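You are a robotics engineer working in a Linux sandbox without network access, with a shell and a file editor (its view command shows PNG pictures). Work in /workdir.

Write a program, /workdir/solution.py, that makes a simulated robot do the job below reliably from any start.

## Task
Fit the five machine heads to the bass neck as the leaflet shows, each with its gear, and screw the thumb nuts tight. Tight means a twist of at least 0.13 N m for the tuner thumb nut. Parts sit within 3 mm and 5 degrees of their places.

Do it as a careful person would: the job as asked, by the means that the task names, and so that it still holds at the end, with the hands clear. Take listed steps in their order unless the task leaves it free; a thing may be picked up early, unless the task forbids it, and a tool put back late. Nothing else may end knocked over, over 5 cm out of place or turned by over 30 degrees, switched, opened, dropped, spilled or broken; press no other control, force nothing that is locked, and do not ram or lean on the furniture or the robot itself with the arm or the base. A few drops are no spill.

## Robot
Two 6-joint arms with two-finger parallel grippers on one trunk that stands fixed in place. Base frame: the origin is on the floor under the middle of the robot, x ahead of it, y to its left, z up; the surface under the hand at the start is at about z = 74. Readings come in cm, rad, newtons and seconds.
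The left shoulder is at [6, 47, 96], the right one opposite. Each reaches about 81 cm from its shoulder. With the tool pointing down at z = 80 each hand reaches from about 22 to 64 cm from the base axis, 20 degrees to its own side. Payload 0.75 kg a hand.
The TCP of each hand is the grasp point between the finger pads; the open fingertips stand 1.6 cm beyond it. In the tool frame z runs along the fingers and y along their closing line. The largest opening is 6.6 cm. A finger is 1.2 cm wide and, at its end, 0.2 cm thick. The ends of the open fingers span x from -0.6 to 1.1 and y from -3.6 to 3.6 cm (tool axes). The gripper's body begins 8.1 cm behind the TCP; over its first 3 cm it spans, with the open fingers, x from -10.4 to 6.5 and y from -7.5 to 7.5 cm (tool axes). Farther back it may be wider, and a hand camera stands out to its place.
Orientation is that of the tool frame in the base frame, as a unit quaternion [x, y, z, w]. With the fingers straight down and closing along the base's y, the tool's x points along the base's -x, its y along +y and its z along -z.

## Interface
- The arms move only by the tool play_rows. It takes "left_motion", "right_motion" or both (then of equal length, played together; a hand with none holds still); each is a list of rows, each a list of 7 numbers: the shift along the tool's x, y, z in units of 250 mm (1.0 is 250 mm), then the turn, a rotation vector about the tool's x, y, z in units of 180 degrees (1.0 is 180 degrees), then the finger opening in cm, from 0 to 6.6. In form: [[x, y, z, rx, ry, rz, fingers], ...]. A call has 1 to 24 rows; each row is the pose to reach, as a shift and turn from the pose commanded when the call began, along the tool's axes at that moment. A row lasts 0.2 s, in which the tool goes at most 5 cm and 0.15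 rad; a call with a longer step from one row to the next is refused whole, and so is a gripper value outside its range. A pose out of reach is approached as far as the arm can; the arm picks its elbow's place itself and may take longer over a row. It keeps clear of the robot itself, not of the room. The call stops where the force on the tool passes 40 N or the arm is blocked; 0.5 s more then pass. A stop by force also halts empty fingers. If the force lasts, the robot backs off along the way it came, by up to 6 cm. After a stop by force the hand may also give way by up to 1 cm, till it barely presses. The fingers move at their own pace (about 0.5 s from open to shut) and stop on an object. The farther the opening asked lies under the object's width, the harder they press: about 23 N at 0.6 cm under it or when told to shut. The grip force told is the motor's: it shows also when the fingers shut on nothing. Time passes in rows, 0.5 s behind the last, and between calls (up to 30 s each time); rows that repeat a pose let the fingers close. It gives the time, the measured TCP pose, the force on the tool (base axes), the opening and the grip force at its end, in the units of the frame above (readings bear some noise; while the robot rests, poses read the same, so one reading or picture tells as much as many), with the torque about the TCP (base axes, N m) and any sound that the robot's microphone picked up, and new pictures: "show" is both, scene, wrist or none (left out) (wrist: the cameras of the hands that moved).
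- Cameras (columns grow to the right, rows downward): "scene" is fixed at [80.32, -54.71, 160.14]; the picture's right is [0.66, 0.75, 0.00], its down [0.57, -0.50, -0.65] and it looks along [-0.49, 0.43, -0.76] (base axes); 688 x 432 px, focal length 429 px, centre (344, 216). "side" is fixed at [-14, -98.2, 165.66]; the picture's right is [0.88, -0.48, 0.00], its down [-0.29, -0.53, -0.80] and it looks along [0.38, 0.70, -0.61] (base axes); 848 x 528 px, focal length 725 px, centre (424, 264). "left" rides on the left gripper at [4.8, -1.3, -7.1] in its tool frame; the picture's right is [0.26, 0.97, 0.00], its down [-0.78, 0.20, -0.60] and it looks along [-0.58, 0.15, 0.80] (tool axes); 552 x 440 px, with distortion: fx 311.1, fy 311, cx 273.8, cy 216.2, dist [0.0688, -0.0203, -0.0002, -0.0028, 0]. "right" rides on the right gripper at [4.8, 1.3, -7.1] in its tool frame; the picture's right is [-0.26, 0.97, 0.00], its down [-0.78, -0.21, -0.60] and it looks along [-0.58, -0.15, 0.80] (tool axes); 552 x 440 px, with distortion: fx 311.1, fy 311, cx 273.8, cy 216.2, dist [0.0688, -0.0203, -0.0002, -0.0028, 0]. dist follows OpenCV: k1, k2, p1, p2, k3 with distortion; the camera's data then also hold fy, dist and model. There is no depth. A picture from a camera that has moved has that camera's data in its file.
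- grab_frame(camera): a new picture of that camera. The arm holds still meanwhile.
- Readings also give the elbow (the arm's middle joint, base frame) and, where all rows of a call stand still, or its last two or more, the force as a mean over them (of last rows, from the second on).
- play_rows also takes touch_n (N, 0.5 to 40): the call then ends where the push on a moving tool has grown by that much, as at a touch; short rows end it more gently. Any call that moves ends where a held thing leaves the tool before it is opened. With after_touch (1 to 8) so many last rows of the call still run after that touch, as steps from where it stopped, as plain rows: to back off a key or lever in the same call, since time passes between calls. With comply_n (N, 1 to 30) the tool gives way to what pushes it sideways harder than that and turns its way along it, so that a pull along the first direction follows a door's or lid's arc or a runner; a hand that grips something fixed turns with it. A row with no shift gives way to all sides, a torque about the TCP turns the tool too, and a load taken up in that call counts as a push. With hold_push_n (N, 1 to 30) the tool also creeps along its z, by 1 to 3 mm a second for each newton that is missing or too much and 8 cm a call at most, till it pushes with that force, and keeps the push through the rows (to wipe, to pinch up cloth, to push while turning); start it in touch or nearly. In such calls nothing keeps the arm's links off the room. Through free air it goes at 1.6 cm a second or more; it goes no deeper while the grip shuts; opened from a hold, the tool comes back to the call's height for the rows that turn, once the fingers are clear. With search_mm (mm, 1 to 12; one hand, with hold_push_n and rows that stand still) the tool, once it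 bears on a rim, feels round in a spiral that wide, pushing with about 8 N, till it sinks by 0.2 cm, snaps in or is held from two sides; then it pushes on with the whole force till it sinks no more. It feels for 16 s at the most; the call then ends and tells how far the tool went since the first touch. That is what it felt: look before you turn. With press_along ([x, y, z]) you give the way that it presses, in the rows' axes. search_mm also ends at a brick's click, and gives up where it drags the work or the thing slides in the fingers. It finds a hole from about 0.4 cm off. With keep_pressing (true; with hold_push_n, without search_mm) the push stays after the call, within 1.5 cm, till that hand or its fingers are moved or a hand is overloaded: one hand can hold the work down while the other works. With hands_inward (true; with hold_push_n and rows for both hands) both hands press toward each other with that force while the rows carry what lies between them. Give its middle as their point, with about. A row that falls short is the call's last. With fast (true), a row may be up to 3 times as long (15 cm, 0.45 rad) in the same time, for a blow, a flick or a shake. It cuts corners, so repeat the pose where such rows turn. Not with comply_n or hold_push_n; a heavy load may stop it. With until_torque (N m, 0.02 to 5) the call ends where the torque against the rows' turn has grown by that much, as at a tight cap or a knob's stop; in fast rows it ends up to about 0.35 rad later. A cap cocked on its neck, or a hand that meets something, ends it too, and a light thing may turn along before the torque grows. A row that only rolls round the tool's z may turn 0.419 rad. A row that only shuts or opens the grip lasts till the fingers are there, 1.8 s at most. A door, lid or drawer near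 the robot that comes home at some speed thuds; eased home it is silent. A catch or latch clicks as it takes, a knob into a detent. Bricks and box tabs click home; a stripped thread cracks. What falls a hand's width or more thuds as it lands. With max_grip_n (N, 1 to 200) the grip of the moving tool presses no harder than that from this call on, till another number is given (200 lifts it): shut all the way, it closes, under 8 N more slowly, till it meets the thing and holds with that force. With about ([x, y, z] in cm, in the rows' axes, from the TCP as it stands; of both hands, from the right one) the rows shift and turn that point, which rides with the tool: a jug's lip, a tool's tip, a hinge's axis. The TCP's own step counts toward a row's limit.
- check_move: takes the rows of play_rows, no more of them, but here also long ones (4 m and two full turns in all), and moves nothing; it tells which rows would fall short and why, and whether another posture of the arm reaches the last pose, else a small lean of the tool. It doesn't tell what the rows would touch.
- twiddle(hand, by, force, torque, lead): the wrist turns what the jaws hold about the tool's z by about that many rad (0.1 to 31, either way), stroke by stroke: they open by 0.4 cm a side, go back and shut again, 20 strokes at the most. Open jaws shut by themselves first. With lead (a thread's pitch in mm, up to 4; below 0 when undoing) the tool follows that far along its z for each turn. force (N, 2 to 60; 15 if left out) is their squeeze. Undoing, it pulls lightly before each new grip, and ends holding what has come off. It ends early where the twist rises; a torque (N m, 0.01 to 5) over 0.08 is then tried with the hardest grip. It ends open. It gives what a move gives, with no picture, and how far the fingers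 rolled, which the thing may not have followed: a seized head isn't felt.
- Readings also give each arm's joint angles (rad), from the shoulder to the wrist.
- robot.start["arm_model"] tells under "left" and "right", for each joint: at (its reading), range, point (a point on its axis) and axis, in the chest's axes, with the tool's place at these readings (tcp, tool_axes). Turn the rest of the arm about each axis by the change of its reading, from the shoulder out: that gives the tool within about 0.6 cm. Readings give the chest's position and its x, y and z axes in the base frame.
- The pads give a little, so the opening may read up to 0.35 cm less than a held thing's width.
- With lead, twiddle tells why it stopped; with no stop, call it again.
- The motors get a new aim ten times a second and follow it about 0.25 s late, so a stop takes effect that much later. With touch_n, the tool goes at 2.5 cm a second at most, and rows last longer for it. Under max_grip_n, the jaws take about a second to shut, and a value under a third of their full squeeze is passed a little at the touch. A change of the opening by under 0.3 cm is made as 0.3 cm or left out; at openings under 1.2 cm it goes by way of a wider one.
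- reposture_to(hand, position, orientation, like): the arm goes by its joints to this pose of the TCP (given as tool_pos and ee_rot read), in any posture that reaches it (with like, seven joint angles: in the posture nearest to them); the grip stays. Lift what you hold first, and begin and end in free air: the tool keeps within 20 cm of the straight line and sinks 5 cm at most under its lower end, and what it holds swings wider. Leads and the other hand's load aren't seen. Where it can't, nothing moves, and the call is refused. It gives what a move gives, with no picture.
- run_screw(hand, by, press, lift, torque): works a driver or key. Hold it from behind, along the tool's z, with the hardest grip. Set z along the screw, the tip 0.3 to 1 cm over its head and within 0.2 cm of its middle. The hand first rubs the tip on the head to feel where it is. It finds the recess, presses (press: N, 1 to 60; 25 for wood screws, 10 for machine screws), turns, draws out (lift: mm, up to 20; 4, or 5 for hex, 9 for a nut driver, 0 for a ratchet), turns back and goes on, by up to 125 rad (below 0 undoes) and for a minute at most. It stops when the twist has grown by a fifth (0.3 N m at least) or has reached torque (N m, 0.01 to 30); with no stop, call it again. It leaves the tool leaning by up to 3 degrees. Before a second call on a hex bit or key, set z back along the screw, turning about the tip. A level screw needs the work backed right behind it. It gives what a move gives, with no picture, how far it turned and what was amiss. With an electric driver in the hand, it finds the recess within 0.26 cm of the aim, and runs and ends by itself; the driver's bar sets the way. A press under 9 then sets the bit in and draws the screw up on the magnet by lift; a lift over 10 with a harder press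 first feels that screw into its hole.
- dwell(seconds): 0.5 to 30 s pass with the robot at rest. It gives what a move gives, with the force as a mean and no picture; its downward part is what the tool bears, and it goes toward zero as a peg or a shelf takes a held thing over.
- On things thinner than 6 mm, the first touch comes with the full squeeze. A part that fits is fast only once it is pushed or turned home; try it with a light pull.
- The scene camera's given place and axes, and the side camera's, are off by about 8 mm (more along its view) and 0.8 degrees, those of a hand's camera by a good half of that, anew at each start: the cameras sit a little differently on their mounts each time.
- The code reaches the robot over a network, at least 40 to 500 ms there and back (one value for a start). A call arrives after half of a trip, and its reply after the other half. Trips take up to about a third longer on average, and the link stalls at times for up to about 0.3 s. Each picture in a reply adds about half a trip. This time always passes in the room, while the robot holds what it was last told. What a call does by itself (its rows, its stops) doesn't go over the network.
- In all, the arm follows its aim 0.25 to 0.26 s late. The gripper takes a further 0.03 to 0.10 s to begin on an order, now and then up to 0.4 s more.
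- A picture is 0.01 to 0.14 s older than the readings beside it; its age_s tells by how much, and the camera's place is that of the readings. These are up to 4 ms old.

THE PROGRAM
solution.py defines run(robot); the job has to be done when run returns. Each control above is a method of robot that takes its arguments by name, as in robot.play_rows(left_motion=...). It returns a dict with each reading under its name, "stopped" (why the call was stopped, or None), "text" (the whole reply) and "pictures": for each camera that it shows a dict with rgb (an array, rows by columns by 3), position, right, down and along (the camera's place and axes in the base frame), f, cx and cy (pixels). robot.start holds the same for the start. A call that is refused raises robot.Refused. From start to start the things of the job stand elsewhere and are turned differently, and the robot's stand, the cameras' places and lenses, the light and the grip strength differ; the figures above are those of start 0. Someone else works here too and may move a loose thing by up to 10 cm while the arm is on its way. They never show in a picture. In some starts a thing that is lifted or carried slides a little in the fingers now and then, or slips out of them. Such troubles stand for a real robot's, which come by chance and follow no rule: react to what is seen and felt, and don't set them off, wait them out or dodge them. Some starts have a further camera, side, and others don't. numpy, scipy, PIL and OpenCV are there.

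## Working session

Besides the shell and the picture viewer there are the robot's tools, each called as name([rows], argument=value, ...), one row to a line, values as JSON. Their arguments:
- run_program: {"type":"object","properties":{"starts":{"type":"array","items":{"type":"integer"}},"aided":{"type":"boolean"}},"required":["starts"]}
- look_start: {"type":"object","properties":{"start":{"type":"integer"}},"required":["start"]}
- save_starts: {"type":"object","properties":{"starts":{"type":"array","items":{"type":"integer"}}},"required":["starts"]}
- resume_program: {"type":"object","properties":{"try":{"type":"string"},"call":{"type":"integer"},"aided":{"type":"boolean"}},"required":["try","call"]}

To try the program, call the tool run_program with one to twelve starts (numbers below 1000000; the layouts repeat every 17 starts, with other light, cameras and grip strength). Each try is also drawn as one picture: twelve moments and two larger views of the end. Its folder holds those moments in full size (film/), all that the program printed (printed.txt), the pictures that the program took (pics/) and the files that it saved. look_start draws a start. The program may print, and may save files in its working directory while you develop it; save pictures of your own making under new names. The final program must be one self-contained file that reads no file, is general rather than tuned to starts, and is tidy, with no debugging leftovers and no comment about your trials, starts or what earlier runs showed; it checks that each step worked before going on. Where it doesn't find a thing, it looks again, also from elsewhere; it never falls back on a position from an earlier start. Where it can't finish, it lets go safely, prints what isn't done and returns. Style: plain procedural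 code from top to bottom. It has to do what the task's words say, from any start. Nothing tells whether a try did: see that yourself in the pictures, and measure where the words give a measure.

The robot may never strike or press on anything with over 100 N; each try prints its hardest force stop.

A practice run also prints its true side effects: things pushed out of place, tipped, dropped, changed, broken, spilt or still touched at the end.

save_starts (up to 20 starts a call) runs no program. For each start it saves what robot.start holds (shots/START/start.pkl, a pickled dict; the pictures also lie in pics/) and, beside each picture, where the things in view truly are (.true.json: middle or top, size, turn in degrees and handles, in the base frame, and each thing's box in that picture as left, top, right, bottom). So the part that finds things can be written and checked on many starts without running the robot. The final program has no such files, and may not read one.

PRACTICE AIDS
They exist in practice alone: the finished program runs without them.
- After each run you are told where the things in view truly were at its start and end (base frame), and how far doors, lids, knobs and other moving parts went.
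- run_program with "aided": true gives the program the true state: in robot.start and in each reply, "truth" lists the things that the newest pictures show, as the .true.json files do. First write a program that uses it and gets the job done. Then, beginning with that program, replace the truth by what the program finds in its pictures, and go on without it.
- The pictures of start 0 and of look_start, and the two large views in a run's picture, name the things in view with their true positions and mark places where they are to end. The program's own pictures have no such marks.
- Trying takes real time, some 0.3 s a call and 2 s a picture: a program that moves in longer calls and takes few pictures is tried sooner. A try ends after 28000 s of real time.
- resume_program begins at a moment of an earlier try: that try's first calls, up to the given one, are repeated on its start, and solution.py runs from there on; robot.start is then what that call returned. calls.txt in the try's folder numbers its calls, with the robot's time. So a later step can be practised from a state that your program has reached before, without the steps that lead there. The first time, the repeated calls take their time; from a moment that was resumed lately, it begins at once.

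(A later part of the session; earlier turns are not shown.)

```bash
cd /workdir; cat src/55_find.py src/60_grasps.py
```

```text
# ---------------------------------------------------------------- finding the parts

def evidence(views, look, points, blur):
    """How much the pictures agree that each point has this look."""
    flat = points.reshape(len(points), -1, 3)
    total, count = np.zeros(flat.shape[:2], np.float32), np.zeros(flat.shape[:2], np.float32)
    for view in views:
        local = apply(inv(camera(view)), flat)
        pixels = project(view, local)
        seen = (in_frame(view, pixels) & (local[..., 2] > 4)) * (1 - sample(hidden(view).astype(np.float32), pixels))
        like = cv2.GaussianBlur(likeness(view, look), (0, 0), blur * view.K[0, 0] / max(np.median(local[..., 2]), 10))
        total += seen * np.log(sample(like, pixels) + 0.08)
        count += seen
    return (np.exp(total / np.maximum(count, 0.01)) - 0.08).reshape(points.shape[:-1]) * (count > 0.5).reshape(points.shape[:-1])


def candidates(views, shape, low, high):
    """Places in a stretch of the bench where such a part may lie, the likeliest first."""
    cell = 0.3
    xs, ys, zs = np.arange(low[0], high[0], cell), np.arange(low[1], high[1], cell), np.arange(74.5, 80.6, 0.7)
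    points = np.stack(np.meshgrid(xs, ys, zs, indexing="ij"), -1)
    height = distance(FURNITURE, points)
    field = evidence(views, shape.look, points, 0.15) * (height > 0.25) * (height < shape.size / 2)
    field *= (distance(part_solids(), points, 1.0) > 0.6).all(2, keepdims=True)
    top = ndimage.gaussian_filter(field.max(2), shape.size / 4 / cell) - ndimage.gaussian_filter(field.max(2), shape.size * 0.7 / cell)
    peaks = np.argwhere((top == ndimage.maximum_filter(top, int(0.7 * shape.size / cell))) & (top > 0.06))
    levels = ndimage.gaussian_filter(field, [shape.size / 4 / cell] * 2 + [0.5]).argmax(2)
    return [points[i, j, levels[i, j]] for i, j in sorted(peaks, key=lambda p: -top[tuple(p)])]


def cover(views, shape, T):
    """How much of the part's silhouette has its look, and by how many square cm that outweighs the rest."""
    sums = np.zeros(3)
    for view, M in views:
        like = likeness(view, shape.look)[silhouette(view, M @ T, shape) > hidden(view)]
        sums += like.sum(), len(like), (2 * like - 1).sum() * (apply(M @ T, shape.middle)[2] / view.K[0, 0]) ** 2
    return sums[0] / max(sums[1], 1), sums[2] / len(views)


def guesses(views, shape, near, count):
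    """Rough poses that put the part's core where the pictures show its look."""
    cell, half = 0.25, 32
    steps = np.arange(-half, half + 1) * cell
    field = evidence(views, shape.look, near + np.stack(np.meshgrid(steps, steps, steps, indexing="ij"), -1), 0.2).ravel()
    strides = np.array([len(steps) ** 2, len(steps), 1])
    reach = np.arange(-4, 5) * (2 if shape is HEAD else 1)
    shifts = corners(reach, reach, reach[1:-1] * 1.5).astype(int)
    cores = np.round((shape.core - shape.middle) @ np.swapaxes(shape.turns, 1, 2) / cell).astype(int)
    starts, moves = ((cores + half) @ strides).astype(np.int32), (shifts @ strides).astype(np.int32)
    lows = (shape.turns[:, 2] @ (np.vstack(shape.pieces)[::3] - shape.middle).T).min(1)
    scores = np.stack([field[starts + m].mean(1) for m in moves], 1)
    scores[near[2] + shifts[:, 2] * cell + lows[:, None] < TABLE_TOP - 0.5] = 0
    found = []
    for k in np.argsort(-scores.max(1))[:count]:
        R = shape.turns[k]
        found.append(pose(R, near + shifts[scores[k].argmax()] * cell - R @ shape.middle))
    return found


def locate(views, shape, near, likely=()):
    """The pose of the part that lies near a place, and how well it fits (0 to 1)."""
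    views = [v for v in views if in_frame(v, project(v, apply(inv(camera(v)), near)), 20)]
    sights, tried, best = on_board(views), [], (None, 0.0, -np.inf)
    if not views:
        return best[:2]
    rough = sorted(guesses(views, shape, near, 120), key=lambda T: -cover(sights, shape, T)[1])
    for T in [T for T in [*likely, *shape.usual] if norm(apply(T, shape.middle) - near) < shape.size] + rough:
        if len(tried) < 8 and all(gap(T, other)[1] > 0.5 for other in tried):
            tried.append(T)
            T, share = fit(shape, sights, T, shape.doubt, [10, 8, 6, 4, 3, 2])
            like, area = cover(sights, shape, T)
            if area * (0.5 + share) > best[2]:
                best = T, min(share, like), area * (0.5 + share)
    return best[:2]


def ground(place):
    return MAT_TOP if distance(BENCH[1:], place * [1, 1, 0] + 70 * UP) < 0.01 else TABLE_TOP


def shows_hole(views, T, z):
    """Above zero if the pictures show a hole in the nut's end at z, below zero if they show none."""
    vote = 0.0
    for view, M in on_board(views):
        facing = -unit(apply(M @ T, [0, 0, z])) @ (M @ T)[:3, 2] * np.sign(z - NUT.middle[2])
        bright = view.rgb.mean(2, dtype=np.float32) + 3
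        inner, outer = (np.median(sample(bright, project(view, apply(M @ T, circle(r, 16, z)))[None])) for r in (0.12, 0.52))
        vote += max(facing - 0.2, 0) * (0.82 - inner / outer)
    return vote


def settled(views, shape, T):
    """A gear or nut stands level if it nearly does, and the right way up or not as its hole shows."""
    if shape is HEAD:
        return T
    over = turned(np.eye(4), [np.pi, 0, 0], shape.middle)
    T = T @ over if T[2, 2] < 0 else T
    if T[2, 2] > (0.9 if shape is NUT else 0.98):
        level = pose(p=apply(T, shape.middle) - shape.middle)
        T = fit(shape, on_board(views), level, [1, 1, 1, 1e-3, 1e-3, 1e-3], [4, 3, 2])[0]
        for z in (ground(T[:3, 3]), PEGS[0][2]):
            if abs(T[2, 3] - z) < 0.25:
                T[2, 3] = z
                T = fit(shape, on_board(views), T, [1, 1, 1e-3, 1e-3, 1e-3, 1e-3], [2])[0]
    return T @ over if shape is NUT and shows_hole(views, T, 1.1) > shows_hole(views, T, 0) else T


def middle_of(part):
    return apply(part.T, part.shape.middle)


def nearer_hand(place):
    return min(SIDE, key=lambda hand: norm((shoulder(hand) - job.arm[hand].calibration[12:15] - place)[:2]))


def overlaps(shape, T, parts):
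    solids = [s for p in parts for s in placed(p.T, p.shape.solids)]
    return bool(solids) and np.mean(distance(solids, apply(T, shape.core)) < 0.35) > 0.15


def buried(shape, T):
    """Whether the pose is inside the wood, where no part can be."""
    return np.mean(distance(WOOD, apply(T, shape.core)) < -0.1) > 0.35


def loose(shape):
    return [part for part in job.parts if part.shape is shape and part.seat is None]


def forget(parts):
    job.parts = [part for part in job.parts if all(part is not gone for gone in parts)]


def list_parts(views, shape, low, high):
    """Add the parts of this shape that the pictures show in a stretch of the bench; of too many, the clearest stay."""
    tried = []
    for _ in range(2):
        places = [p for p in candidates(views, shape, low, high) if all(norm(p - old) > 0.5 for old in tried)][:12]
        tried += places
        for T, quality in sorted([locate(views, shape, p) for p in places], key=lambda found: -found[1]):
            if quality > shape.faint and not overlaps(shape, T, job.parts) and not buried(shape, T):
                job.parts.append(SimpleNamespace(shape=shape, T=T, quality=quality, seat=None, tries=0, flats=0, worked=[]))
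    wanted = len(SEATS) - sum(part.shape is shape and part.seat is not None for part in job.parts)
    forget(sorted(loose(shape), key=lambda part: -part.quality)[wanted + (shape is HEAD):])


def survey(shapes):
    """Look over the whole bench, each time from other places, and list the loose parts of these shapes anew."""
    views, again = [], job.surveys > 0
    job.surveys += 1
    for x, y in [(-10, 4), (-10, -12), (-10, -28), (10, -28), (10, -12), (10, 4),
                 (10, 21), (-10, 20), (-10, 37), (-10, 54), (8, 56), (9, 39)]:
        target = np.array([x, y, MAT_TOP + 1]) + again * job.random.uniform(-4, 4, 3) * [1, 1, 0]
        try:
            views += look(nearer_hand(target), target, 30, 1, 0.7 if again else 0.45)
        except Trouble as trouble:
            print("Skipped a view:", trouble)
    for shape in shapes:
        forget(loose(shape))
        list_parts(views, shape, (-23, -53), (21, 72))


def inspect(part):
    """Take a close look at a loose part and at the heads around it. If it isn't there, it is struck off the list."""
    shape, near = part.shape, middle_of(part)
    views = look(nearer_hand(near), near, 19 if shape is HEAD else 14, 3)
    T, part.quality = locate(views, shape, near, [part.T])
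    alike = [other for other in job.parts if other.shape is shape and other is not part]
    [keep(v, 'inspect', shape=shape.look, **({} if T is None else {'H': T})) for v in views]  # DEV
    if part.quality < shape.clear or buried(shape, T) or overlaps(shape, T, [other for other in alike if other.seat is not None]):
        forget([part])
        list_parts(views, shape, near[:2] - 11, near[:2] + 11)
        raise Trouble("no %s lies where one was seen" % shape.name)
    part.T = settled(views, shape, T)
    forget([other for other in alike if overlaps(shape, other.T, [part])])
    if shape is HEAD:
        list_parts(views, HEAD, near[:2] - 9, near[:2] + 9)


def past_others(view, part):
    """The view with those parts blanked out that may stand in front of this one."""
    mask, M = hidden(view), inv(camera(view))
    for other in job.parts:
        if other is not part and middle_of(other)[2] > middle_of(part)[2] - 0.2 and norm(middle_of(other) - middle_of(part)) < 12:
            mask = mask | cv2.dilate(silhouette(view, M @ other.T, other.shape), np.ones((9, 9), np.uint8))
    return SimpleNamespace(**{**vars(view), "maps": {**view.maps, "hidden": mask}})


def refit(part, views, spread, reaches=(6, 4, 3, 2), start=None):
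    """The part's pose as these pictures have it, and whether they show it at all. The spread is in the board's axes."""
    sights = on_board([past_others(view, part) for view in views])
    T = part.T if start is None else start
    T, share = fit(part.shape, sights, T, spread, reaches, pose(p=apply(T, part.shape.middle)))
    return T, min(share, cover(sights, part.shape, T)[0])


# ---------------------------------------------------------------- grasps, and the way from one to the next

TIP = np.array([0.39, 0.0, 1.62])   # the middle of the fingertips' edge
LEANS = np.radians([-62, -58, -54, -50, -46, -41, -35, -28, -20, -10, 0, 10, 20, 28, 35, 41, 46, 50, 54, 58, 62])


def pinches(name, frame, depth, bearings, leans, width, play_, cost):
    """Grasps about the frame's z: the fingers close across it and their lowest corner lies depth below its origin."""
    grasps = []
    for bearing in np.radians(bearings):
        for lean in leans:
            R, edge = DOWN @ rot_y(lean), 0.51 * np.sign(lean)
            corner = np.array([edge * np.cos(2 * lean), 0, -depth])
            T = frame @ pose(rot_z(bearing)) @ pose(R, corner - R @ (TIP - [edge, 0, 0]))
            grasps.append(SimpleNamespace(name=name, T=T, width=width, opening=width + 2 * play_, cost=cost + 0.3 * lean ** 2))
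    return grasps


def fits_round(shape, grasp):
    """Whether the fingers pass the rest of the part as they close."""
    dense = np.linspace(1.62, -6, 40)
    fingers = np.vstack([finger(side, opening, dense) for side in (-1, 1)
                         for opening in np.linspace(grasp.width + 0.3, grasp.opening + 0.2, 3)])
    fingers = np.vstack([fingers, (fingers[:-2] + fingers[2:]) / 2])
    return distance(shape.solids, apply(grasp.T, fingers)).min() > 0.11


def head_grasps():
    round_ = np.arange(0, 360, 7.5)
    grasps = pinches("stud and worm", pose(p=[0, 1.0, 0.7]), 0.38, (0, 180), LEANS, 2.69, 0.55, 0.0)
    grasps += pinches("stud", pose(p=[0, 0, 0.7]), 0.38, round_, LEANS, 0.68, 0.6, 0.3)
    grasps += pinches("plate", pose(p=[0, 0, 0.09]), 0.4, (90, 270), LEANS, 3.08, 0.55, 0.2)
    grasps += pinches("paddle", pose(p=[5.35, 1.94, 0.69]), 0.5, range(0, 360, 30), LEANS[4:-4:2], 3.3, 0.55, 0.8)
    for a in np.radians(range(0, 360, 30)):
        grasps += pinches("post", pose(rot_z(a) @ rot_y(np.pi / 2), [0, 0, -1.9]), 0.5, (0, 180), LEANS[4:-4:2], 1.38, 0.6, 0.1)
    return [grasp for grasp in grasps if fits_round(HEAD, grasp)]


def nut_grasps():
    """The first kind serves to screw a nut on; the others get it out of a corner or turn it up."""
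    middle = pose(p=NUT.middle)
    grasps = pinches("rim", middle, 0.35, [0], LEANS, 1.75, 0.575, 0.0)
    grasps += pinches("top", middle, -0.05, [0], LEANS[3:-3], 1.75, 0.35, 0.7)
    for tilt in (-0.22, 0.22):
        grasps += pinches("top", middle @ pose(rot_x(tilt)), 0.05, [0], LEANS[3:-3], 1.75, 0.35, 0.9)
    grasps += pinches("foot", middle @ pose(rot_x(np.pi)), 0.35, [0], LEANS[::2], 1.75, 0.575, 0.0)
    grasps += pinches("side", middle @ pose(rot_y(np.pi / 2)), 0.3, (0, 180), LEANS[8:-8], 1.75, 0.35, 0.2)
    return grasps + pinches("ends", middle @ pose(rot_y(np.pi / 2)), 0.3, (90, 270), LEANS[6:-6], 1.1, 0.45, 0.2)


SPINS = np.array([pose(rot_z(a)) for a in np.radians(range(0, 360, 10))])
HEAD.grasps, HEAD.spins = head_grasps(), SPINS[:1]
GEAR.grasps, GEAR.spins = pinches("rim", pose(p=[0, 0, 0.35]), 0.25, [0], LEANS, 2.65, 0.5, 0.0), SPINS
NUT.grasps, NUT.spins = nut_grasps(), SPINS
LYING = Rotation.align_vectors([UP], [[0.1, -0.844, 0.527]])[0].as_matrix()
HEAD.rests = [rot_z(a) @ LYING for a in np.radians(range(0, 360, 20))]
GEAR.rests = [np.eye(3)]
NUT.rests = [np.eye(3)] * 3 + [rot_z(a) @ rot_y(np.pi / 2) for a in np.radians(range(0, 360, 45))]
# How far each part needs room to rise, and how far it is lifted before it can be drawn back along the fingers.
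HEAD.rise, GEAR.rise, NUT.rise = 4.0, 1.8, 1.6
HEAD.lift, GEAR.lift, NUT.lift = 4.0, 1.8, 0.4
# How far a part may be from where it was seen (board's axes), and how far it may slide in the fingers (tool's axes).
HEAD.shift, HEAD.slide = [0.3, 0.3, 0.05, 0.02, 0.02, 0.03], [0.2, 0.06, 0.2, 0.15, 0.15, 0.15]
GEAR.shift = NUT.shift = [0.3, 0.3, 0.01, 0.002, 0.002, 0.002]
GEAR.slide = NUT.slide = [0.1, 0.02, 0.1, 0.005, 0.05, 0.005]


def backed(T, by):
    """Tool poses drawn back along the fingers."""
    return T @ pose(p=[0, 0, -by])


def grasp_costs(hand, grasps, places, solids, rise):
    """How awkward each grasp is on a part at each of these places, with room to rise; infinite if it can't be done."""
    T = (places[:, None] @ np.array([grasp.T for grasp in grasps])).reshape(-1, 4, 4)
    openings, costs = np.tile([grasp.opening for grasp in grasps], len(places)), np.full(len(T), np.inf)
    for opening in np.unique(openings):
        k, points = np.flatnonzero((openings == opening) & (T[:, 2, 2] < -0.4)), gripper_points(opening)
        if len(k):
            reach = np.min([slack(joints_for(hand, P)) for P in (T[k], backed(T[k], 3), shifted(T[k], rise * UP))], 0)
            k, reach = k[reach > 0.01], reach[reach > 0.01]
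            free = room(T[k], points, solids, 0.1) > 0.05
            k, reach = k[free], reach[free]
            beside = np.minimum(room(shifted(T[k], 0.4 * UP), points, solids, 0.45), room(backed(T[k], 3), points, solids, 0.45))
            tight = 2.5 * (0.45 - beside) + 8 * np.maximum(0.3 - reach, 0) ** 2 + 0.4 * (1 + T[k, 2, 2])
            costs[k] = np.where(beside > 0.05, tight, np.inf)
    return costs.reshape(len(places), -1) + [grasp.cost for grasp in grasps]


def cost_table(choices, places, spins, solids, rise):
    """The costs by place, by spin about the part's axis, and by choice of hand and grasp."""
    table = np.zeros((len(places) * len(spins), len(choices)))
    for hand in SIDE:
        own = [k for k, choice in enumerate(choices) if choice[0] == hand]
        if own and len(places):
            table[:, own] = grasp_costs(hand, [choices[k][1] for k in own], (places[:, None] @ spins).reshape(-1, 4, 4), solids, rise)
    return table.reshape(len(places), len(spins), len(choices))


def easiest(shape, choices, places, solids, rise):
    """For each place and each choice of hand and grasp: the least cost, and the part's pose spun to suit it."""
    table = cost_table(choices, places, shape.spins, solids, rise)
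    return table.min(1), places[:, None] @ shape.spins[table.argmin(1)]


NOTCH = np.radians(5)
STROKES = {3: 1.5, 4: 0.8, 5: 0.55, 6: 0.4, 9: 0.0}   # half a stroke's length in notches, and what its shortness costs


def strokes(choices, place, solids):
    """For each choice of hand and grasp, the best stroke about a stud: its cost, the nut's pose midway, half its length."""
    spins = np.array([pose(rot_z(a)) for a in np.arange(72) * NOTCH])
    fit_ = [k for k, (_, grasp) in enumerate(choices) if grasp.name == "rim"]
    table = np.full((len(spins), len(choices)), np.inf)
    table[:, fit_] = cost_table([choices[k] for k in fit_], place[None], spins, solids, NUT.rise)[0]
    costs = np.vstack([np.max([np.roll(table, k, 0) for k in range(-half, half + 1)], 0) + extra for half, extra in STROKES.items()])
    kind, spin = np.divmod(costs.argmin(0), len(spins))
    return costs.min(0), place @ spins[spin], np.array(list(STROKES))[kind] * NOTCH


def all_choices(shape):
    return [(hand, grasp) for hand in SIDE for grasp in shape.grasps]


def resting_places(part):
    """Poses in which the part can lie free on the mat between the two arms."""
    shape, solids, places = part.shape, obstacles(part)[len(BENCH):], []
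    spots = corners((-12, -9), range(4, 29, 6), [0]) if shape is HEAD else corners((-13.5, -10.5), range(-8, 23, 6), [0])
    for spot in spots:
        for R in shape.rests:
            low = (np.vstack(shape.pieces) @ R[2]).min()
            places.append(pose(R, (spot - R @ shape.middle) * [1, 1, 0] + (MAT_TOP - low) * UP))
    places = np.array(places)
    points = skin(shape.solids, 1.0) @ np.swapaxes(places[:, :3, :3], 1, 2) + places[:, None, :3, 3]
    places = places[(distance(solids, points).min(1) > (1.2 if shape is HEAD else 2.5)) & (points[..., 0].min(1) > -16.5)]
    return job.random.permutation(places)[:60 if shape is HEAD else 16]


def pick_costs(part, choices, solids):
    """What it costs to take the part where it lies. Grasps that failed there cost more, and tight ones come last."""
    for give in (0, 0.2, 0.4):
        near = solids[:len(BENCH)] + shrunk(solids[len(BENCH):], give)
        costs, poses = (row[0] for row in easiest(part.shape, choices, part.T[None], near, part.shape.rise))
        if np.isfinite(costs).any():
            break
    for k, (hand, grasp) in enumerate(choices):
        costs[k] += sum(0.7 * (gap(T, poses[k] @ grasp.T) < np.array([2, 0.35])).all() for other, T in job.failed if other == hand)
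    return costs + 3 * give, poses


def plan(part, goal):
    """The next move of a part toward its goal: straight there, or to a place on the mat that serves better.

    With no goal, any place on the mat will do. Gives the hand, the grasp, the part's pose before and after as the
    grasp has them, and whether that is the goal.
    """
    shape, solids, choices = part.shape, obstacles(part), all_choices(part.shape)
    first = pick_costs(part, choices, solids)
    if goal is None:
        last = np.full(len(choices), np.inf), first[1]
    elif shape is NUT:
        last = strokes(choices, goal, solids)
    else:
        last = [row[0] for row in easiest(shape, choices, goal[None], solids, shape.rise)]
    table, poses = np.array([first[0], last[0]]), np.array([first[1], last[1]])
    if table.sum(0).min() > table[1].min() + 1.2 or goal is None:
        usable = [np.argsort(row + job.random.uniform(0, 1.5, len(row)))[:min(np.isfinite(row).sum(), 110 if shape is HEAD else 30)] for row in table]
        chosen = np.unique(np.concatenate([*usable, [table.sum(0).argmin()]]))
        choices = [choices[k] for k in chosen]
        more = easiest(shape, choices, shifted(resting_places(part), 0.1 * UP), solids, 3)
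        table, poses = np.vstack([table[:, chosen], more[0]]), np.vstack([poses[:, chosen], shifted(more[1], -0.1 * UP)])
    to_go = np.r_[np.inf, 0, 30 - poses[2:, 0, 2, 2]]
    for _ in range(3):
        onward = (table + to_go[:, None]).min(0)
        to_go[2:] = np.minimum(to_go[2:], 0.6 + (table[2:] + onward).min(1))
    total = table[0] + table + to_go[:, None]
    place, k = np.unravel_index(total.argmin(), total.shape)
    if not np.isfinite(total[place, k]):
        raise Trouble("no hand can get hold of the %s" % shape.name)
    return SimpleNamespace(hand=choices[k][0], grasp=choices[k][1], start=poses[0, k], end=poses[place, k], last=place == 1,
                           cost=total[place, k])
```

```bash
cd /workdir; cat src/65_handle.py src/70_screw.py
```

```text
# ---------------------------------------------------------------- picking up and putting down

PINCH = pose(p=TIP - 0.4 * UP)


def held_pose(hand):
    return tool(hand) @ job.arm[hand].hold


def check_hold(hand):
    """Look at the part in the fingers and note how it sits there. Gives the picture."""
    arm, view = job.arm[hand], snap(hand)
    shape, sights = arm.part.shape, in_hand([view])
    if arm.width < max(arm.grasp.width - 0.6, 0.25):
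        raise Trouble("the %s has slipped in the fingers" % shape.name)
    fits = [fit(shape, sights, arm.hold, shape.slide, (4, 3, 2), PINCH)]
    if shape is HEAD and fits[0][1] < 0.7:
        tipped = [turned(arm.hold, [0, a, 0], PINCH[:3, 3]) for a in np.linspace(-1, 1, 9)]
        fits += [fit(shape, sights, T, shape.slide, (10, 8, 6, 4, 3, 2), PINCH) for T in tipped]
    hold, share = max(fits, key=lambda found: found[1] * cover(sights, shape, found[0])[0])
    n = len(outline(view, sights[0][1] @ hold, shape)[0])
    if n > 100 and share > 0.5:
        arm.hold = hold
    arm.part.T = held_pose(hand)
    keep(view, 'hold', held=arm.hold, shape=shape.look, first=arm.first); print('   hold n %d share %.2f like %.2f w %.2f' % (n, share, cover(sights, shape, arm.hold)[0], arm.width), (inv(arm.first) @ hold)[:3, 3].round(2), np.degrees(turn_of(inv(arm.first) @ hold)).round(1))  # DEV
    if shape is HEAD and share <= 0.5:
        raise Trouble("the %s has turned in the fingers" % shape.name)
    return view


def actual_grasp(hand):
    arm = job.arm[hand]
    return SimpleNamespace(**{**vars(arm.grasp), "T": inv(arm.hold)})


def check_reach(hand, place):
    """Make sure that the part, as it now sits in the fingers, can still be brought to its place."""
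    arm = job.arm[hand]
    solids = BENCH + shrunk(obstacles()[len(BENCH):], 0.15)
    if gap(arm.hold, inv(arm.grasp.T))[1] > 0.1 and \
            np.isinf(grasp_costs(hand, [actual_grasp(hand)], shifted(place, 0.2 * UP)[None], solids, arm.part.shape.rise)[0, 0]):
        raise Trouble("the %s sits too crooked in the fingers" % arm.part.shape.name)


def pick(part, step):
    """Close in on the part, with a last look on the way, take it and lift it."""
    hand, grasp, shape, arm = step.hand, step.grasp, part.shape, job.arm[step.hand]
    part.T = step.start
    job.failed.append((hand, part.T @ grasp.T))
    park(OTHER[hand])
    travel(hand, backed(part.T @ grasp.T, 3), grasp.opening)
    for back in (2.0, 1.2):
        view = snap(hand)
        T, quality = refit(part, [view], shape.shift)
        keep(view, 'last', H=T, shape=shape.look); print('   last look q %.2f' % quality, (T - part.T)[:3, 3].round(2), np.degrees(gap(T, part.T)[1]).round(1))  # DEV
        if quality < 0.4 or gap(T, part.T)[0] > 0.7:
            raise Trouble("the %s no longer lies where it was seen" % shape.name)
        part.T = T
        move(hand, backed(part.T @ grasp.T, back), 0.5)
    for back in (0.5, 0.0):
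        move(hand, backed(part.T @ grasp.T, back), 0.3)
    tell(hand, 'at part', part.T @ grasp.T)  # DEV
    hold, meant = inv(tool(hand)) @ part.T, inv(grasp.T)
    width = set_fingers(hand, 0)
    tell(hand, 'shut', part.T @ grasp.T)  # DEV
    if not -0.5 < width - grasp.width < 0.15:
        raise Trouble("the fingers missed the %s" % shape.name)
    arm.part, arm.grasp, arm.origin = part, grasp, part.T
    arm.hold = shifted(meant, (hold - meant)[:3, 3] * [1, 0, 1])
    arm.first = arm.hold  # DEV
    move(hand, shifted(tool(hand), shape.lift * UP), 0.5)
    if shape.lift < shape.rise:
        move(hand, backed(tool(hand), 2.5), 0.5)
    check_hold(hand)
    job.failed.pop()


def let_go(hand):
    """Open the fingers and draw them back."""
    arm = job.arm[hand]
    arm.part.T, arm.part = held_pose(hand), None
    set_fingers(hand, arm.grasp.opening)
    move(hand, backed(tool(hand), 3), 0.6)


def lower(hand, place, height, learn=0.6, step=0.3):
    """Bring the held part to a height over a place. Gives the height that it got to."""
    move(hand, shifted(place, height * UP) @ inv(job.arm[hand].hold), step, learn)
    tell(hand, 'lower %.2f got %s' % (height, (held_pose(hand) - place)[:3, 3].round(2)))  # DEV
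    return held_pose(hand)[2, 3] - place[2, 3]


def hover(hand, place, height):
    """Bring the held part well over a place and ease it down to the height."""
    for above in (0.2, 0.1, 0.0):
        lower(hand, place, height + above)
        if norm((held_pose(hand) - place)[:3, 3] - (height + above) * UP) < 0.1:
            break


def carry(hand, place, height):
    """Take the held part to a height over its place, and look how it sits in the fingers there."""
    check_reach(hand, place)
    travel(hand, shifted(place, height * UP) @ inv(job.arm[hand].hold))
    check_hold(hand)
    check_reach(hand, place)


def put_down(hand, place):
    """Lay the held part on the mat."""
    carry(hand, place, 3)
    lower(hand, place, 0.8, step=0.6)
    lower(hand, place, 0.0, 0)
    let_go(hand)


# ---------------------------------------------------------------- fitting the parts

# The step by which each part is lowered to feel for its hole or stud, and at how many spots it is tried.
HEAD.probe, GEAR.probe, NUT.probe = 0.3, 0.4, 0.5
HEAD.attempts, GEAR.attempts, NUT.attempts = 8, 14, 20
SPOTS = corners(np.arange(-15, 16) * 0.03, np.arange(-15, 16) * 0.03, [0])


def fitted(shape, seat):
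    return next((part for part in job.parts if part.shape is shape and part.seat == seat), None)


def touch_down(hand, place, rim):
    """Lower the held part by short steps until it is well past the rim or stands on something. Gives its height."""
    step = job.arm[hand].part.shape.probe
    hover(hand, place, rim + 0.2)
    height = lower(hand, place, rim + 0.1 - step, 0)
    for _ in range(5):
        if height < rim - 0.33:
            break
        before, height = height, lower(hand, place, max(height - step, rim - 0.25 - step), 0)
        if before - height < 0.04:
            break
    return height


def feel_in(hand, place, rim, depth):
    """Try the held part wherever its hole or stud is likeliest to be, until it sinks this deep below the rim."""
    shape, chance = job.arm[hand].part.shape, np.exp(-0.5 * (norm(SPOTS, axis=1) / 0.13) ** 2)
    for attempt in range(shape.attempts):
        there = shifted(place, SPOTS[ndimage.gaussian_filter(chance.reshape(31, 31), 3).argmax()])
        if attempt and shape is HEAD:
            check_hold(hand)
            check_reach(hand, place)
        if touch_down(hand, there, rim) < rim - depth:
            print('IN', shape.name, 'after', attempt, (held_pose(hand) - place)[:3, 3].round(2))  # DEV
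            return there
        missed = (held_pose(hand) - place)[:3, 3] * [1, 1, 0]
        chance *= 1 - 0.9 * np.exp(-0.5 * (norm(SPOTS - missed, axis=1) / 0.08) ** 2)
        lower(hand, shifted(place, missed), rim + 0.6, 0)
    raise Trouble("the %s doesn't go in" % shape.name)


def find_neck(view):
    """Note how far the neck has shifted in its rests, from the holes that this picture shows past the parts."""
    C, arm, shifts = camera(view), job.arm[view.hand], []
    covered = hidden(view).copy()
    for part in job.parts:
        if part.seat is not None or part is arm.part:
            covered |= silhouette(view, inv(C) @ part.T, part.shape)
    covered, spots = cv2.dilate(covered, np.ones((7, 7), np.uint8)), dark_spots(view)[:, :2]
    for k, hole in enumerate(HOLES[:10]):
        pixel = project(view, apply(inv(C), hole + job.neck))
        if in_frame(view, pixel, 10) and not covered[int(pixel[1]), int(pixel[0])]:
            pixel = min([pixel, *spots], key=lambda spot: norm(spot - pixel) or 12)
            for _ in range(2):
                pixel = None if pixel is None else hole_middle(view, C, k, pixel)
            if pixel is not None:
                shifts.append(on_level(view, C, pixel, NECK_TOP)[0] - hole)
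    print('   holes', np.round(shifts, 2).tolist())  # DEV
    job.neck = np.median(shifts, 0) if shifts else job.neck


def insert_head(hand, place, seat):
    """Put the post through its hole and the pin into the small one."""
    carry(hand, place, HEAD.rise)
    lower(hand, place, 3.8)
    find_neck(check_hold(hand))
    place = shifted(SEATS[seat], job.neck)
    place = feel_in(hand, place, 3.1, 0.33)
    for height in (1.7, 0.8):
        lower(hand, place, height, 0.3)
    for yaw in (0, 0.05, -0.05, 0.1, -0.1):
        if lower(hand, place @ pose(rot_z(yaw)), -0.2 - 3 * abs(yaw), 0, 0.15) < 0.22:
            break
    let_go(hand)


def find_stud(view, seat):
    """The foot of a machine head's stud, as this picture has it."""
    head = fitted(HEAD, seat)
    T, quality = refit(head, [view], [0.12, 0.12, 0.04, 0.002, 0.002, 0.02], (6, 4, 3, 2))
    keep(view, 'stud', H=T); print('   stud q %.2f' % quality, (T - head.T)[:3, 3].round(2))  # DEV
    return (T if quality > 0.45 else head.T)[:3, 3]


def over_stud(hand, place, seat):
    """Bring the held gear or nut over a stud. Gives its place by where the picture shows that machine head."""
    rise = job.arm[hand].part.shape.rise
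    carry(hand, place, rise)
    lower(hand, place, rise - 0.2)
    return shifted(place, find_stud(check_hold(hand), seat) - fitted(HEAD, seat).T[:3, 3])


def insert_gear(hand, place, seat):
    """Thread the gear onto the stud and let it slide down."""
    feel_in(hand, over_stud(hand, place, seat), 0.5, 0.28)
    let_go(hand)


# ---------------------------------------------------------------- screwing a thumb nut

FLAT = np.pi / 4      # a nut has eight flats and settles between the fingers on a pair of them
RUN = 42              # flats by which a nut surely runs free from the tip of the stud
GRIP_LEVEL = 1.05     # the fingers work as on a nut this far over the headstock
PRESS = 0.15          # and aim this much lower while they turn it


def swing(hand, midway, grasp, angle, height=0.0, opening=None, learn=0.0):
    """Turn the hand about the upright axis of a nut, to an angle from midway."""
    now = turn_of(inv(midway) @ tool(hand) @ inv(grasp.T))[2]
    angles = np.linspace(now, angle, int(abs(angle - now) / 0.135) + 2)[1:]
    poses = np.array([shifted(midway, height * UP) @ pose(rot_z(a)) for a in angles]) @ grasp.T
    follow(hand, joints_for(hand, poses), opening, learn)


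def stroke(hand, midway, grasp, half, steps, grip=True):
    """Go back with open fingers, grip the nut and turn it on by steps. Gives the twist that is felt after each."""
    arm, twists = job.arm[hand], []
    swing(hand, midway, grasp, half, 0, grasp.opening, 0.5)
    for angle in np.linspace(half, -half, steps + 1)[1:]:
        swing(hand, midway, grasp, angle, -PRESS * grip, 0 if grip else None)
        twists.append(arm.moment[2])
        aside = (tool(hand) @ inv(grasp.T) - midway)[:3, 3]
        print('   stroke %d %s a %.2f Mz %.2f w %.2f g %.0f F %s at %s %s' % (job.robot.n, 'grip' if grip else 'idle', angle, arm.moment[2], arm.width, job.reply[hand + '_grip_force'], arm.force, aside.round(2), said()[:200] if 'heard' in said() or 'crack' in said() else ''))  # DEV
        if arm.width < 1.2:
            raise Trouble("the thumb nut isn't between the fingers")
        if norm(aside[:2]) > 0.4:
            break
    return np.array(twists)


def insert_nut(hand, place, seat):
    """Set the nut on the tip of the stud, turn it back until its thread can take, and give it a first turn."""
    arm, grasp, nut = job.arm[hand], job.arm[hand].grasp, job.arm[hand].part
    half = strokes([(hand, grasp)], place, obstacles())[2][0]
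    place = over_stud(hand, place, seat)
    beside = shifted(place, 0.35 * tool(hand)[:3, 1] * [1, 1, 0])
    rim = touch_down(hand, beside, 0.14)
    lower(hand, beside, rim + 0.6, 0)
    feel_in(hand, place, rim, 0.085)
    midway = pose(place[:3, :3], held_pose(hand)[:3, 3])
    swing(hand, midway, actual_grasp(hand), half, -PRESS)
    swing(hand, midway, actual_grasp(hand), -half, -PRESS - 0.05)
    tell(hand, 'first turn, half %.2f rim %.2f' % (half, rim))  # DEV
    nut.T, nut.flats, arm.part = held_pose(hand), round(2 * half / FLAT), None
    midway[2, 3] = NECK_TOP + GRIP_LEVEL + 0.2
    while nut.flats < 8:
        stroke(hand, midway, grasp, half, 1)
        nut.flats += round(2 * half / FLAT)
    set_fingers(hand, grasp.opening)
    move(hand, backed(tool(hand), 3), 0.6)


def tighten(nut, seat):
    """Run a nut down its stud, then go on by short strokes until it stands against the hardest grip. Gives the hand."""
    choices, place = all_choices(NUT), pose(p=[*fitted(HEAD, seat).T[:2, 3], NECK_TOP + GRIP_LEVEL])
    costs, middles, halves = strokes(choices, shifted(place, 0.2 * UP), obstacles(nut))
    k = np.argmin(costs + 0.5 * np.bincount(nut.worked, minlength=len(costs)))
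    if np.isinf(costs[k]):
        raise Trouble("no hand can turn the thumb nut")
    (hand, grasp), midway, half = choices[k], shifted(middles[k], -0.2 * UP), halves[k]
    print('TIGHTEN', job.robot.n, 't%.0f' % job.reply['clock'], seat, hand, 'lean', np.degrees(np.arcsin(grasp.T[2, 0])).round(), 'half %.2f cost %.2f' % (half, costs[k]))  # DEV
    nut.worked.append(k)
    park(OTHER[hand])
    travel(hand, backed(midway @ grasp.T, 3), grasp.opening)
    move(hand, backed(midway @ grasp.T, 2.2), 0.5)
    midway[:2, 3] = find_stud(snap(hand), seat)[:2]
    for back in (1.2, 0.5, 0.0):
        move(hand, backed(midway @ grasp.T, back), 0.4)
    idle = stroke(hand, midway, grasp, half, 1, False)[0]
    while nut.flats < RUN:
        nut.flats += round(2 * half / FLAT) if stroke(hand, midway, grasp, half, 1)[0] < idle + 0.17 else RUN
    half, firm = min(half, 5 * NOTCH), 0
    idle = np.median(stroke(hand, midway, grasp, half, 3, False))
    for _ in range(30):
        firm = firm + 1 if stroke(hand, midway, grasp, half, 3).max() > idle + 0.1 else 0
        print('   firm', firm)  # DEV
        if firm == 4:
            break
    set_fingers(hand, grasp.opening)
    move(hand, backed(tool(hand), 3), 0.6)
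    if firm < 4:
        raise Trouble("the thumb nut doesn't get tight")
    return hand
```

```bash
cd /workdir; cat src/80_job.py; cat exp/full.py dev/tools.py dev/lib.py dev/show.py dev/sub.py exp/e22.py
```

```text
# ---------------------------------------------------------------- the job

# Height over the headstock at which each part ends, and at which the fingers bring it.
HEAD.level, HEAD.release, HEAD.insert = 0.0, 0.0, insert_head
GEAR.level, GEAR.release, GEAR.insert = 0.17, 1.0, insert_gear
NUT.level, NUT.release, NUT.insert = 0.87, 1.36, insert_nut


def seat_pose(shape, seat, height):
    base = shifted(SEATS[seat], job.neck) if shape is HEAD else pose(p=[*fitted(HEAD, seat).T[:2, 3], NECK_TOP])
    return shifted(base, height * UP)


def sits(part, seat, height):
    """Whether a part is on this seat, and at most this much higher than it is to end."""
    goal = seat_pose(part.shape, seat, part.shape.level)
    off = middle_of(part) - apply(goal, part.shape.middle)
    square = gap(part.T, goal)[1] < 0.12 if part.shape is HEAD else abs(part.T[2, 2]) > 0.95
    return square and norm(off[:2]) < 0.45 and -0.4 < off[2] < height


def take_as_fitted(part, seat):
    goal = seat_pose(part.shape, seat, part.shape.level)
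    yaw = turn_of(inv(goal) @ part.T)[2]
    part.T = pose(goal[:3, :3] @ rot_z(yaw), [*part.T[:2, 3], goal[2, 3]]) if part.shape is HEAD else goal
    part.seat = seat


def check_seat(part, seat, hand, height):
    """Look from two sides whether a part is on its seat, at most this much too high."""
    shape, goal = part.shape, seat_pose(part.shape, seat, part.shape.level)
    views = look(hand, apply(goal, shape.middle), 16 if shape is HEAD else 13, 2)
    tilt = 0.05 if shape is HEAD else 0.02
    T, quality = refit(part, views, [0.3, 0.3, 0.5, tilt, tilt, tilt], (10, 8, 6, 4, 3, 2), shifted(goal, 0.25 * UP))
    [keep(v, 'seat', H=T, shape=shape.look) for v in views]; print('SEAT', shape.name, seat, (T - goal)[:3, 3].round(2), np.degrees(turn_of(inv(goal) @ T)).round(1), 'q %.2f' % quality)  # DEV
    part.T = T if quality > 0.45 else part.T
    return quality > 0.45 and sits(part, seat, height)


def lay_aside(hand):
    """Put the held part down on the mat, as nearly as it can rest there, or else back where it lay."""
    arm = job.arm[hand]
    move(hand, shifted(tool(hand), max(NECK_TOP + 1.5 + arm.part.shape.rise - held_pose(hand)[2, 3], 0.1) * UP))
    places = resting_places(arm.part)
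    costs, poses = easiest(arm.part.shape, [(hand, actual_grasp(hand))], shifted(places, 0.2 * UP), obstacles(), 3)
    place = poses[costs.argmin(), 0] if np.isfinite(costs).any() else shifted(arm.origin, 0.2 * UP)
    travel(hand, shifted(place, 3 * UP) @ inv(arm.hold))
    lower(hand, place, 0.0, 0, 0.4)
    let_go(hand)


def free_hands():
    """After a mishap: lay down what a hand still holds, look for what it has lost, and draw the hands back."""
    for hand, arm in job.arm.items():
        if arm.part and arm.width > 0.25:
            lay_aside(hand)
        lost, arm.part = arm.part, None
        below = np.array([*apply(tool(hand), TIP)[:2], MAT_TOP + 2])
        if lost:
            forget([lost])
        if room(tool(hand)[None], gripper_points(arm.width), obstacles())[0] < 1:
            set_fingers(hand, min(max(arm.opening, arm.width + 1), WIDE))
            move(hand, backed(tool(hand), 3), 0.6)
        if lost:
            list_parts(look(hand, below, 25, 3), lost.shape, below[:2] - 13, below[:2] + 13)


def recover(trouble):
    print("Trying again:", trouble)
    for _ in range(3):
        try:
            return free_hands()
        except Trouble as further:
            print("And then:", further)
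    raise Trouble("the hands can't be freed")


def clear_headstock():
    """Move the nuts away that the fitted machine heads would put out of reach."""
    heads = [solid for seat in SEATS for solid in placed(seat, HEAD.solids)]
    for nut in loose(NUT):
        if distance(heads, middle_of(nut), 9) < 9:
            now, later = (pick_costs(nut, all_choices(NUT), FURNITURE + more)[0].min() for more in ([], heads))
            print('CLEAR?', middle_of(nut).round(1), now, later)  # DEV
            if later > max(now + 0.3, 1.2):
                try:
                    inspect(nut)
                    step = plan(nut, None)
                    pick(nut, step)
                    put_down(step.hand, step.end)
                except Trouble as trouble:
                    recover(trouble)


def bring(part, seat):
    """Take a loose part to a seat, by way of the mat if it needs another grasp."""
    shape = part.shape
    for _ in range(5):
        inspect(part)
        for free in range(len(SEATS)):
            if not fitted(shape, free) and sits(part, free, 0.25 if shape is not NUT else 0.75):
                return take_as_fitted(part, free)
        step = plan(part, seat_pose(shape, seat, shape.release))
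        print('PLAN', job.robot.n, 't%.0f' % job.reply['clock'], shape.name, seat, step.hand, step.grasp.name, np.degrees(np.arcsin(step.grasp.T[2, 0] if step.grasp.name != 'post' else 0)).round(), step.start[:3, 3].round(1), 'tilt', np.degrees(np.arccos(step.start[2, 2].clip(-1, 1))).round(), step.end[:3, 3].round(1), step.cost.round(2), 'q %.2f' % part.quality)  # DEV
        pick(part, step)
        if step.last:
            shape.insert(step.hand, step.end, seat)
            if not check_seat(part, seat, step.hand, 0.25 if shape is not NUT else 0.75):
                raise Trouble("the %s doesn't sit right" % shape.name)
            return take_as_fitted(part, seat)
        put_down(step.hand, step.end)


def fit_part(shape, seat):
    """Get one part onto a seat."""
    for _ in range(14):
        if all(part.tries > 2 for part in loose(shape)):
            survey([shape])
        if loose(shape):
            part = min(loose(shape), key=lambda p: norm(middle_of(p) - HEADSTOCK) + 15 * p.tries)
            try:
                bring(part, seat)
            except Trouble as trouble:
                part.tries += 1
                recover(trouble)
        if fitted(shape, seat):
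            return
    raise Trouble("a %s can't be fitted" % shape.name)


def fit_nut(seat):
    """Get a nut onto a stud and screw it tight."""
    for _ in range(5):
        if not fitted(NUT, seat):
            fit_part(NUT, seat)
        nut = fitted(NUT, seat)
        try:
            if check_seat(nut, seat, tighten(nut, seat), 0.28):
                return take_as_fitted(nut, seat)
        except Trouble as trouble:
            recover(trouble)
        if not check_seat(nut, seat, nearer_hand(middle_of(nut)), 0.75):
            nut.seat = None
    raise Trouble("a thumb nut can't be screwed tight")


def begin(robot):
    job.robot, job.random = robot, np.random.default_rng(0)
    job.parts, job.failed, job.tight, job.surveys, job.neck = [], [], set(), 0, np.zeros(3)
    job.arm = {hand: SimpleNamespace(calibration=np.r_[np.zeros(12), 46.0, -14.0, np.zeros(4)], views=[], casts=[np.zeros(3)],
                                     opening=WIDE, way=np.zeros(6), bias=np.zeros(6), part=None, hold=None,
                                     information=np.diag(CALIBRATION_SPREAD ** -2.0)) for hand in SIDE}
    note(robot.start)
    for arm in job.arm.values():
        arm.aim = arm.read


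def get_ready():
    """Calibrate both arms on the board and list the parts."""
    for hand in SIDE:
        park(OTHER[hand])
        find_board(hand)
        calibrate_arm(hand)
        if not job.arm[OTHER[hand]].views:
            job.arm[OTHER[hand]].calibration[12:15] = job.arm[hand].calibration[12:15]
    survey([HEAD, GEAR, NUT])
    for a in job.arm.values(): a.views = a.views[:1]  # DEV
    [print(p.shape.name, middle_of(p).round(1), round(p.quality, 2)) for p in job.parts]  # DEV


def assemble():
    clear_headstock()
    for shape in (HEAD, GEAR):
        for seat in range(len(SEATS)):
            if not fitted(shape, seat):
                fit_part(shape, seat)
        checkpoint(shape.look)  # DEV
    for seat in range(len(SEATS)):
        fit_nut(seat)
        job.tight.add(seat)
        checkpoint('nut%d' % seat)  # DEV


def run(robot):
    begin(robot)
    try:
        get_ready()
        checkpoint('over')  # DEV
        assemble()
    except (Trouble, robot.Refused) as trouble:
        print("Giving up:", trouble)
    for step in (free_hands, lambda: park("left"), lambda: park("right")):
        try:
            step()
        except (Trouble, robot.Refused) as trouble:
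            print("While clearing the hands:", trouble)
    for seat in range(len(SEATS)):
        missing = [shape.name for shape in (HEAD, GEAR, NUT) if not fitted(shape, seat)]
        if seat not in job.tight:
            print("Not done at hole %d: %s" % (seat + 1, "no " + ", ".join(missing) if missing else "the thumb nut isn't tight"))
    if len(job.tight) == len(SEATS):
        print("All five machine heads are on, each with its gear and a tight thumb nut.")
_run = run
@guarded
def run(robot):
    _run(Counted(robot))
    print('END', job.robot.n, job.reply['clock'], 'cpu', _time.process_time())
# ---- development helpers
import pickle as _pk, time as _time, os as _os
np.set_printoptions(suppress=True, precision=3, linewidth=200)
class Counted:
    def __init__(self, robot, n=0):
        self.r, self.n, self.start, self.Refused = robot, n, robot.start, robot.Refused
    def __getattr__(self, name):
        f = getattr(self.r, name)
        def g(**kw):
            self.n += 1
            r = f(**kw)
            if r.get('stopped') or 'out of reach' in r['text']:
                print('  !', self.n, name, ' | '.join(l for l in r['text'].split('\n') if not any(l.startswith(p) for p in ('clock','left_','right_','chest')))[:300])
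            return r
        return g
LOG = []
def keep(view, tag='', **kw):
    small = SimpleNamespace(**{**vars(view), 'maps': {}, 'rgb': cv2.imencode('.jpg', view.rgb, [1, 95, cv2.IMWRITE_JPEG_SAMPLING_FACTOR, cv2.IMWRITE_JPEG_SAMPLING_FACTOR_444])[1]})
    LOG.append(dict(tag=tag, view=small, parts=[(p.shape.look, p.T, p.seat) for p in job.parts], C=camera(view), n=job.robot.n, tools={h: tool(h) for h in SIDE}, q={h: job.arm[h].q for h in SIDE},
                    widths={h: job.arm[h].width for h in SIDE}, **kw))
    return view
def _strip():
    for a in job.arm.values():
        for v in a.views: v.maps = {}
    for e in LOG:
        if 'view' in e: e['view'].maps = {}
_out = open('out.txt', 'w')
_print = print
def print(*a, **k):
    _print(*a, **k, file=_out); _out.flush()
    if a and str(a[0]).startswith(('Giving', 'Not done', 'All five', 'While')): _print(*a)
class _P(_pk.Pickler):
    def persistent_id(s, o):
        for sh in (HEAD, GEAR, NUT):
            if o is sh: return sh.look
class _U(_pk.Unpickler):
    def persistent_load(s, i): return dict(metal=HEAD, brass=GEAR, black=NUT)[i]
def save():
    _strip()
    arms = {h: SimpleNamespace(**{**vars(a), 'part': None}) for h, a in job.arm.items()}
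    _pk.dump(dict(log=LOG, arm=arms), open('log.pkl', 'wb'))
def checkpoint(name):
    _strip()
    d = {k: v for k, v in vars(job).items() if k not in ('robot', 'reply')}
    with open('cp_%s.pkl' % name, 'wb') as f: _P(f).dump(dict(job=d, n=job.robot.n))
    print('checkpoint', name, 'call', job.robot.n, 'clock', job.reply['clock'])
def restore(robot, path):
    d = _U(open(path, 'rb')).load()
    vars(job).update(d['job'])
    job.robot = Counted(robot, d['n'])
    for p in job.parts: p.shape = dict(metal=HEAD, brass=GEAR, black=NUT)[p.shape.look]
    note(robot.start)
    for p in job.parts: vars(p).setdefault('flats', 0); vars(p).setdefault('worked', [])
    if not hasattr(job, 'neck'): job.neck, job.tight = np.zeros(3), set()
def guarded(f):
    import traceback
    def run(robot):
        try: f(robot)
        except Exception as e:
            print(traceback.format_exc()); _print('FAILED', repr(e))
        finally: save()
    return run
def tell(hand, tag='', goal=None):
    a = job.arm[hand]; T = tool(hand)
    s = '' if goal is None else ' miss %s %s' % ((T[:3, 3] - goal[:3, 3]).round(2), np.degrees(turn_of(T[:3, :3] @ goal[:3, :3].T)).round(1))
    print('%d t%.0f %s %s at %s F %s M %s w %.2f g %.0f%s %s' % (job.robot.n, job.reply['clock'], hand[0], tag, T[:3, 3].round(2), a.force, a.moment, a.width, job.reply[hand + '_grip_force'], s, job.reply['stopped'] or ''))
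def said():
    t=job.reply['text']; return ' | '.join(l for l in t.split('\n') if not any(l.startswith(p) for p in ('clock','left_','right_','chest','left joints','right joints')))
LOG=[]
import sys,glob,pickle,time; sys.path.insert(0,'/workdir/dev')
for _f in sorted(glob.glob('/workdir/src/*.py')): exec(compile(open(_f).read(),_f,'exec'))
if 'begin' not in globals(): exec(open('/workdir/dev/init.py').read())
from sheet import sheet
from plot import plot
np.set_printoptions(suppress=True,precision=3,linewidth=200)
exec(open('/workdir/dev/rect.py').read())
exec(open('/workdir/dev/mock.py').read())
import json
def truth(st):
    """things in the board frame, from the saved start of the same layout"""
    T={}
    for f in glob.glob('/workdir/shots/%d/pics/*.true.json'%(st%17)):
        for t in json.load(open(f))['things']: T[(t['name'],tuple(t['centre']))]=t
    B=[(43.1,-17.5),(43.1,-12.5),(48.1,-17.5),(48.1,-22.5),(48.1,-7.5),(38.1,-12.5),(48.1,-17.5),(53.1,-12.5),(48.1,-17.5),(48.1,-12.5),(48.1,-7.5),(48.1,-17.5),(58.1,-17.5),(43.1,-2.5),(48.1,-12.5),(48.1,-17.5),(43.1,-7.5)][st%17]
    out={'machine head':[],'tuner gear':[],'tuner thumb nut':[]}
    for (n,c),t in T.items():
        if n in out: out[n].append((np.array(c)-[*B,0],t['tilt'],t['yaw']))
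    return dict(metal=out['machine head'],brass=out['tuner gear'],black=out['tuner thumb nut']),B

def load(run):
    d=pickle.load(open(glob.glob('/workdir/runs/%s*/log.pkl'%run)[0],'rb')); job.arm=d['arm']; job.parts=[]
    for e in d['log']:
        if 'view' in e and e['view'].rgb.ndim<3: e['view'].rgb=cv2.imdecode(e['view'].rgb,1)
    return d['log']
SH={'metal':HEAD,'brass':GEAR,'black':NUT}
class _U(pickle.Unpickler):
    def persistent_load(s, i): return SH[i]
def load_cp(path):
    vars(job).update(_U(open(glob.glob('/workdir/runs/'+path)[0],'rb')).load()['job'])
def pic_views(run,lo=1,hi=9999):
    out=[]
    for f in sorted(glob.glob('/workdir/runs/%s/pics/*.json'%run)):
        b=f.split('/')[-1][:-5]
        if 'true' in b: continue
        n,h=b.split('_')[:2]
        if h not in SIDE or not lo<=int(n)<=hi: continue
        j=json.load(open(f)); j=j.get('camera',j)
        C=pose(Rotation.from_matrix(np.stack([j[k] for k in ('right','down','along')],1)).as_matrix(),j['position'])
        q=inverse(h,C@inv(MOUNT[h])); rgb=cv2.imread(f[:-5]+'.png')[...,::-1].copy()
        out.append(SimpleNamespace(n=int(n),hand=h,q=q,width=6.6,K=np.array([[j['f'],0,j['cx']],[0,j['fy'],j['cy']],[0,0,1]]),dist=np.array(j['dist'],float),rgb=rgb,maps={},gains=np.ones(3,np.float32),other=(np.array([0.,0,1.5,0,1.5,0]),6.6)))
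    return out
exec(open('/workdir/dev/lib.py').read())
run=sys.argv[1]; tags=sys.argv[2].split(','); cols=int(sys.argv[3]); sc=float(sys.argv[4]); pad=int(sys.argv[5]) if len(sys.argv)>5 else 0
L=load(run)
SH={'metal':HEAD,'brass':GEAR,'black':NUT}; ims=[];lab=[]
for e in L:
    if 'view' not in e: continue
    if tags!=['all'] and e['tag'] not in tags and str(e['n']) not in tags: continue
    v=e['view']; sh=SH[e.get('shape','metal')]
    if 'H' in e or 'held' in e:
        M=inv(e['C'])@e['H'] if 'H' in e else inv(mount(v.hand))@e['held']
        ims.append(draw(v,M,sh,sc,pad,full=not pad))
    else: ims.append(cv2.resize(v.rgb,None,fx=sc if not pad else 0.6,fy=sc if not pad else 0.6))
    lab.append('%d %s'%(e['n'],e['tag']))
sheet(ims,'v/a.png',cols,labels=lab)
def sub(p,a,b):
    p='/workdir/'+p; s=open(p).read(); assert s.count(a)==1,(p,a,s.count(a)); open(p,'w').write(s.replace(a,b))
def swap(p,start,end,new):
    """replace from the text start up to (not including) the text end; end None = to the end of the file"""
    p='/workdir/'+p; s=open(p).read(); a=s.index(start); b=len(s) if end is None else s.index(end,a+1); open(p,'w').write(s[:a]+new+s[b:])
@guarded
def run(robot):
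    restore(robot,'/workdir/runs/030_start5/cp_brass.pkl'); forget(loose(GEAR))
    for shape in (HEAD,GEAR):
        for p in job.parts:
            if p.shape is shape and p.seat is not None: take_as_fitted(p,p.seat)
    fit_nut(0)
    print('END', job.robot.n, job.reply['clock'])
```

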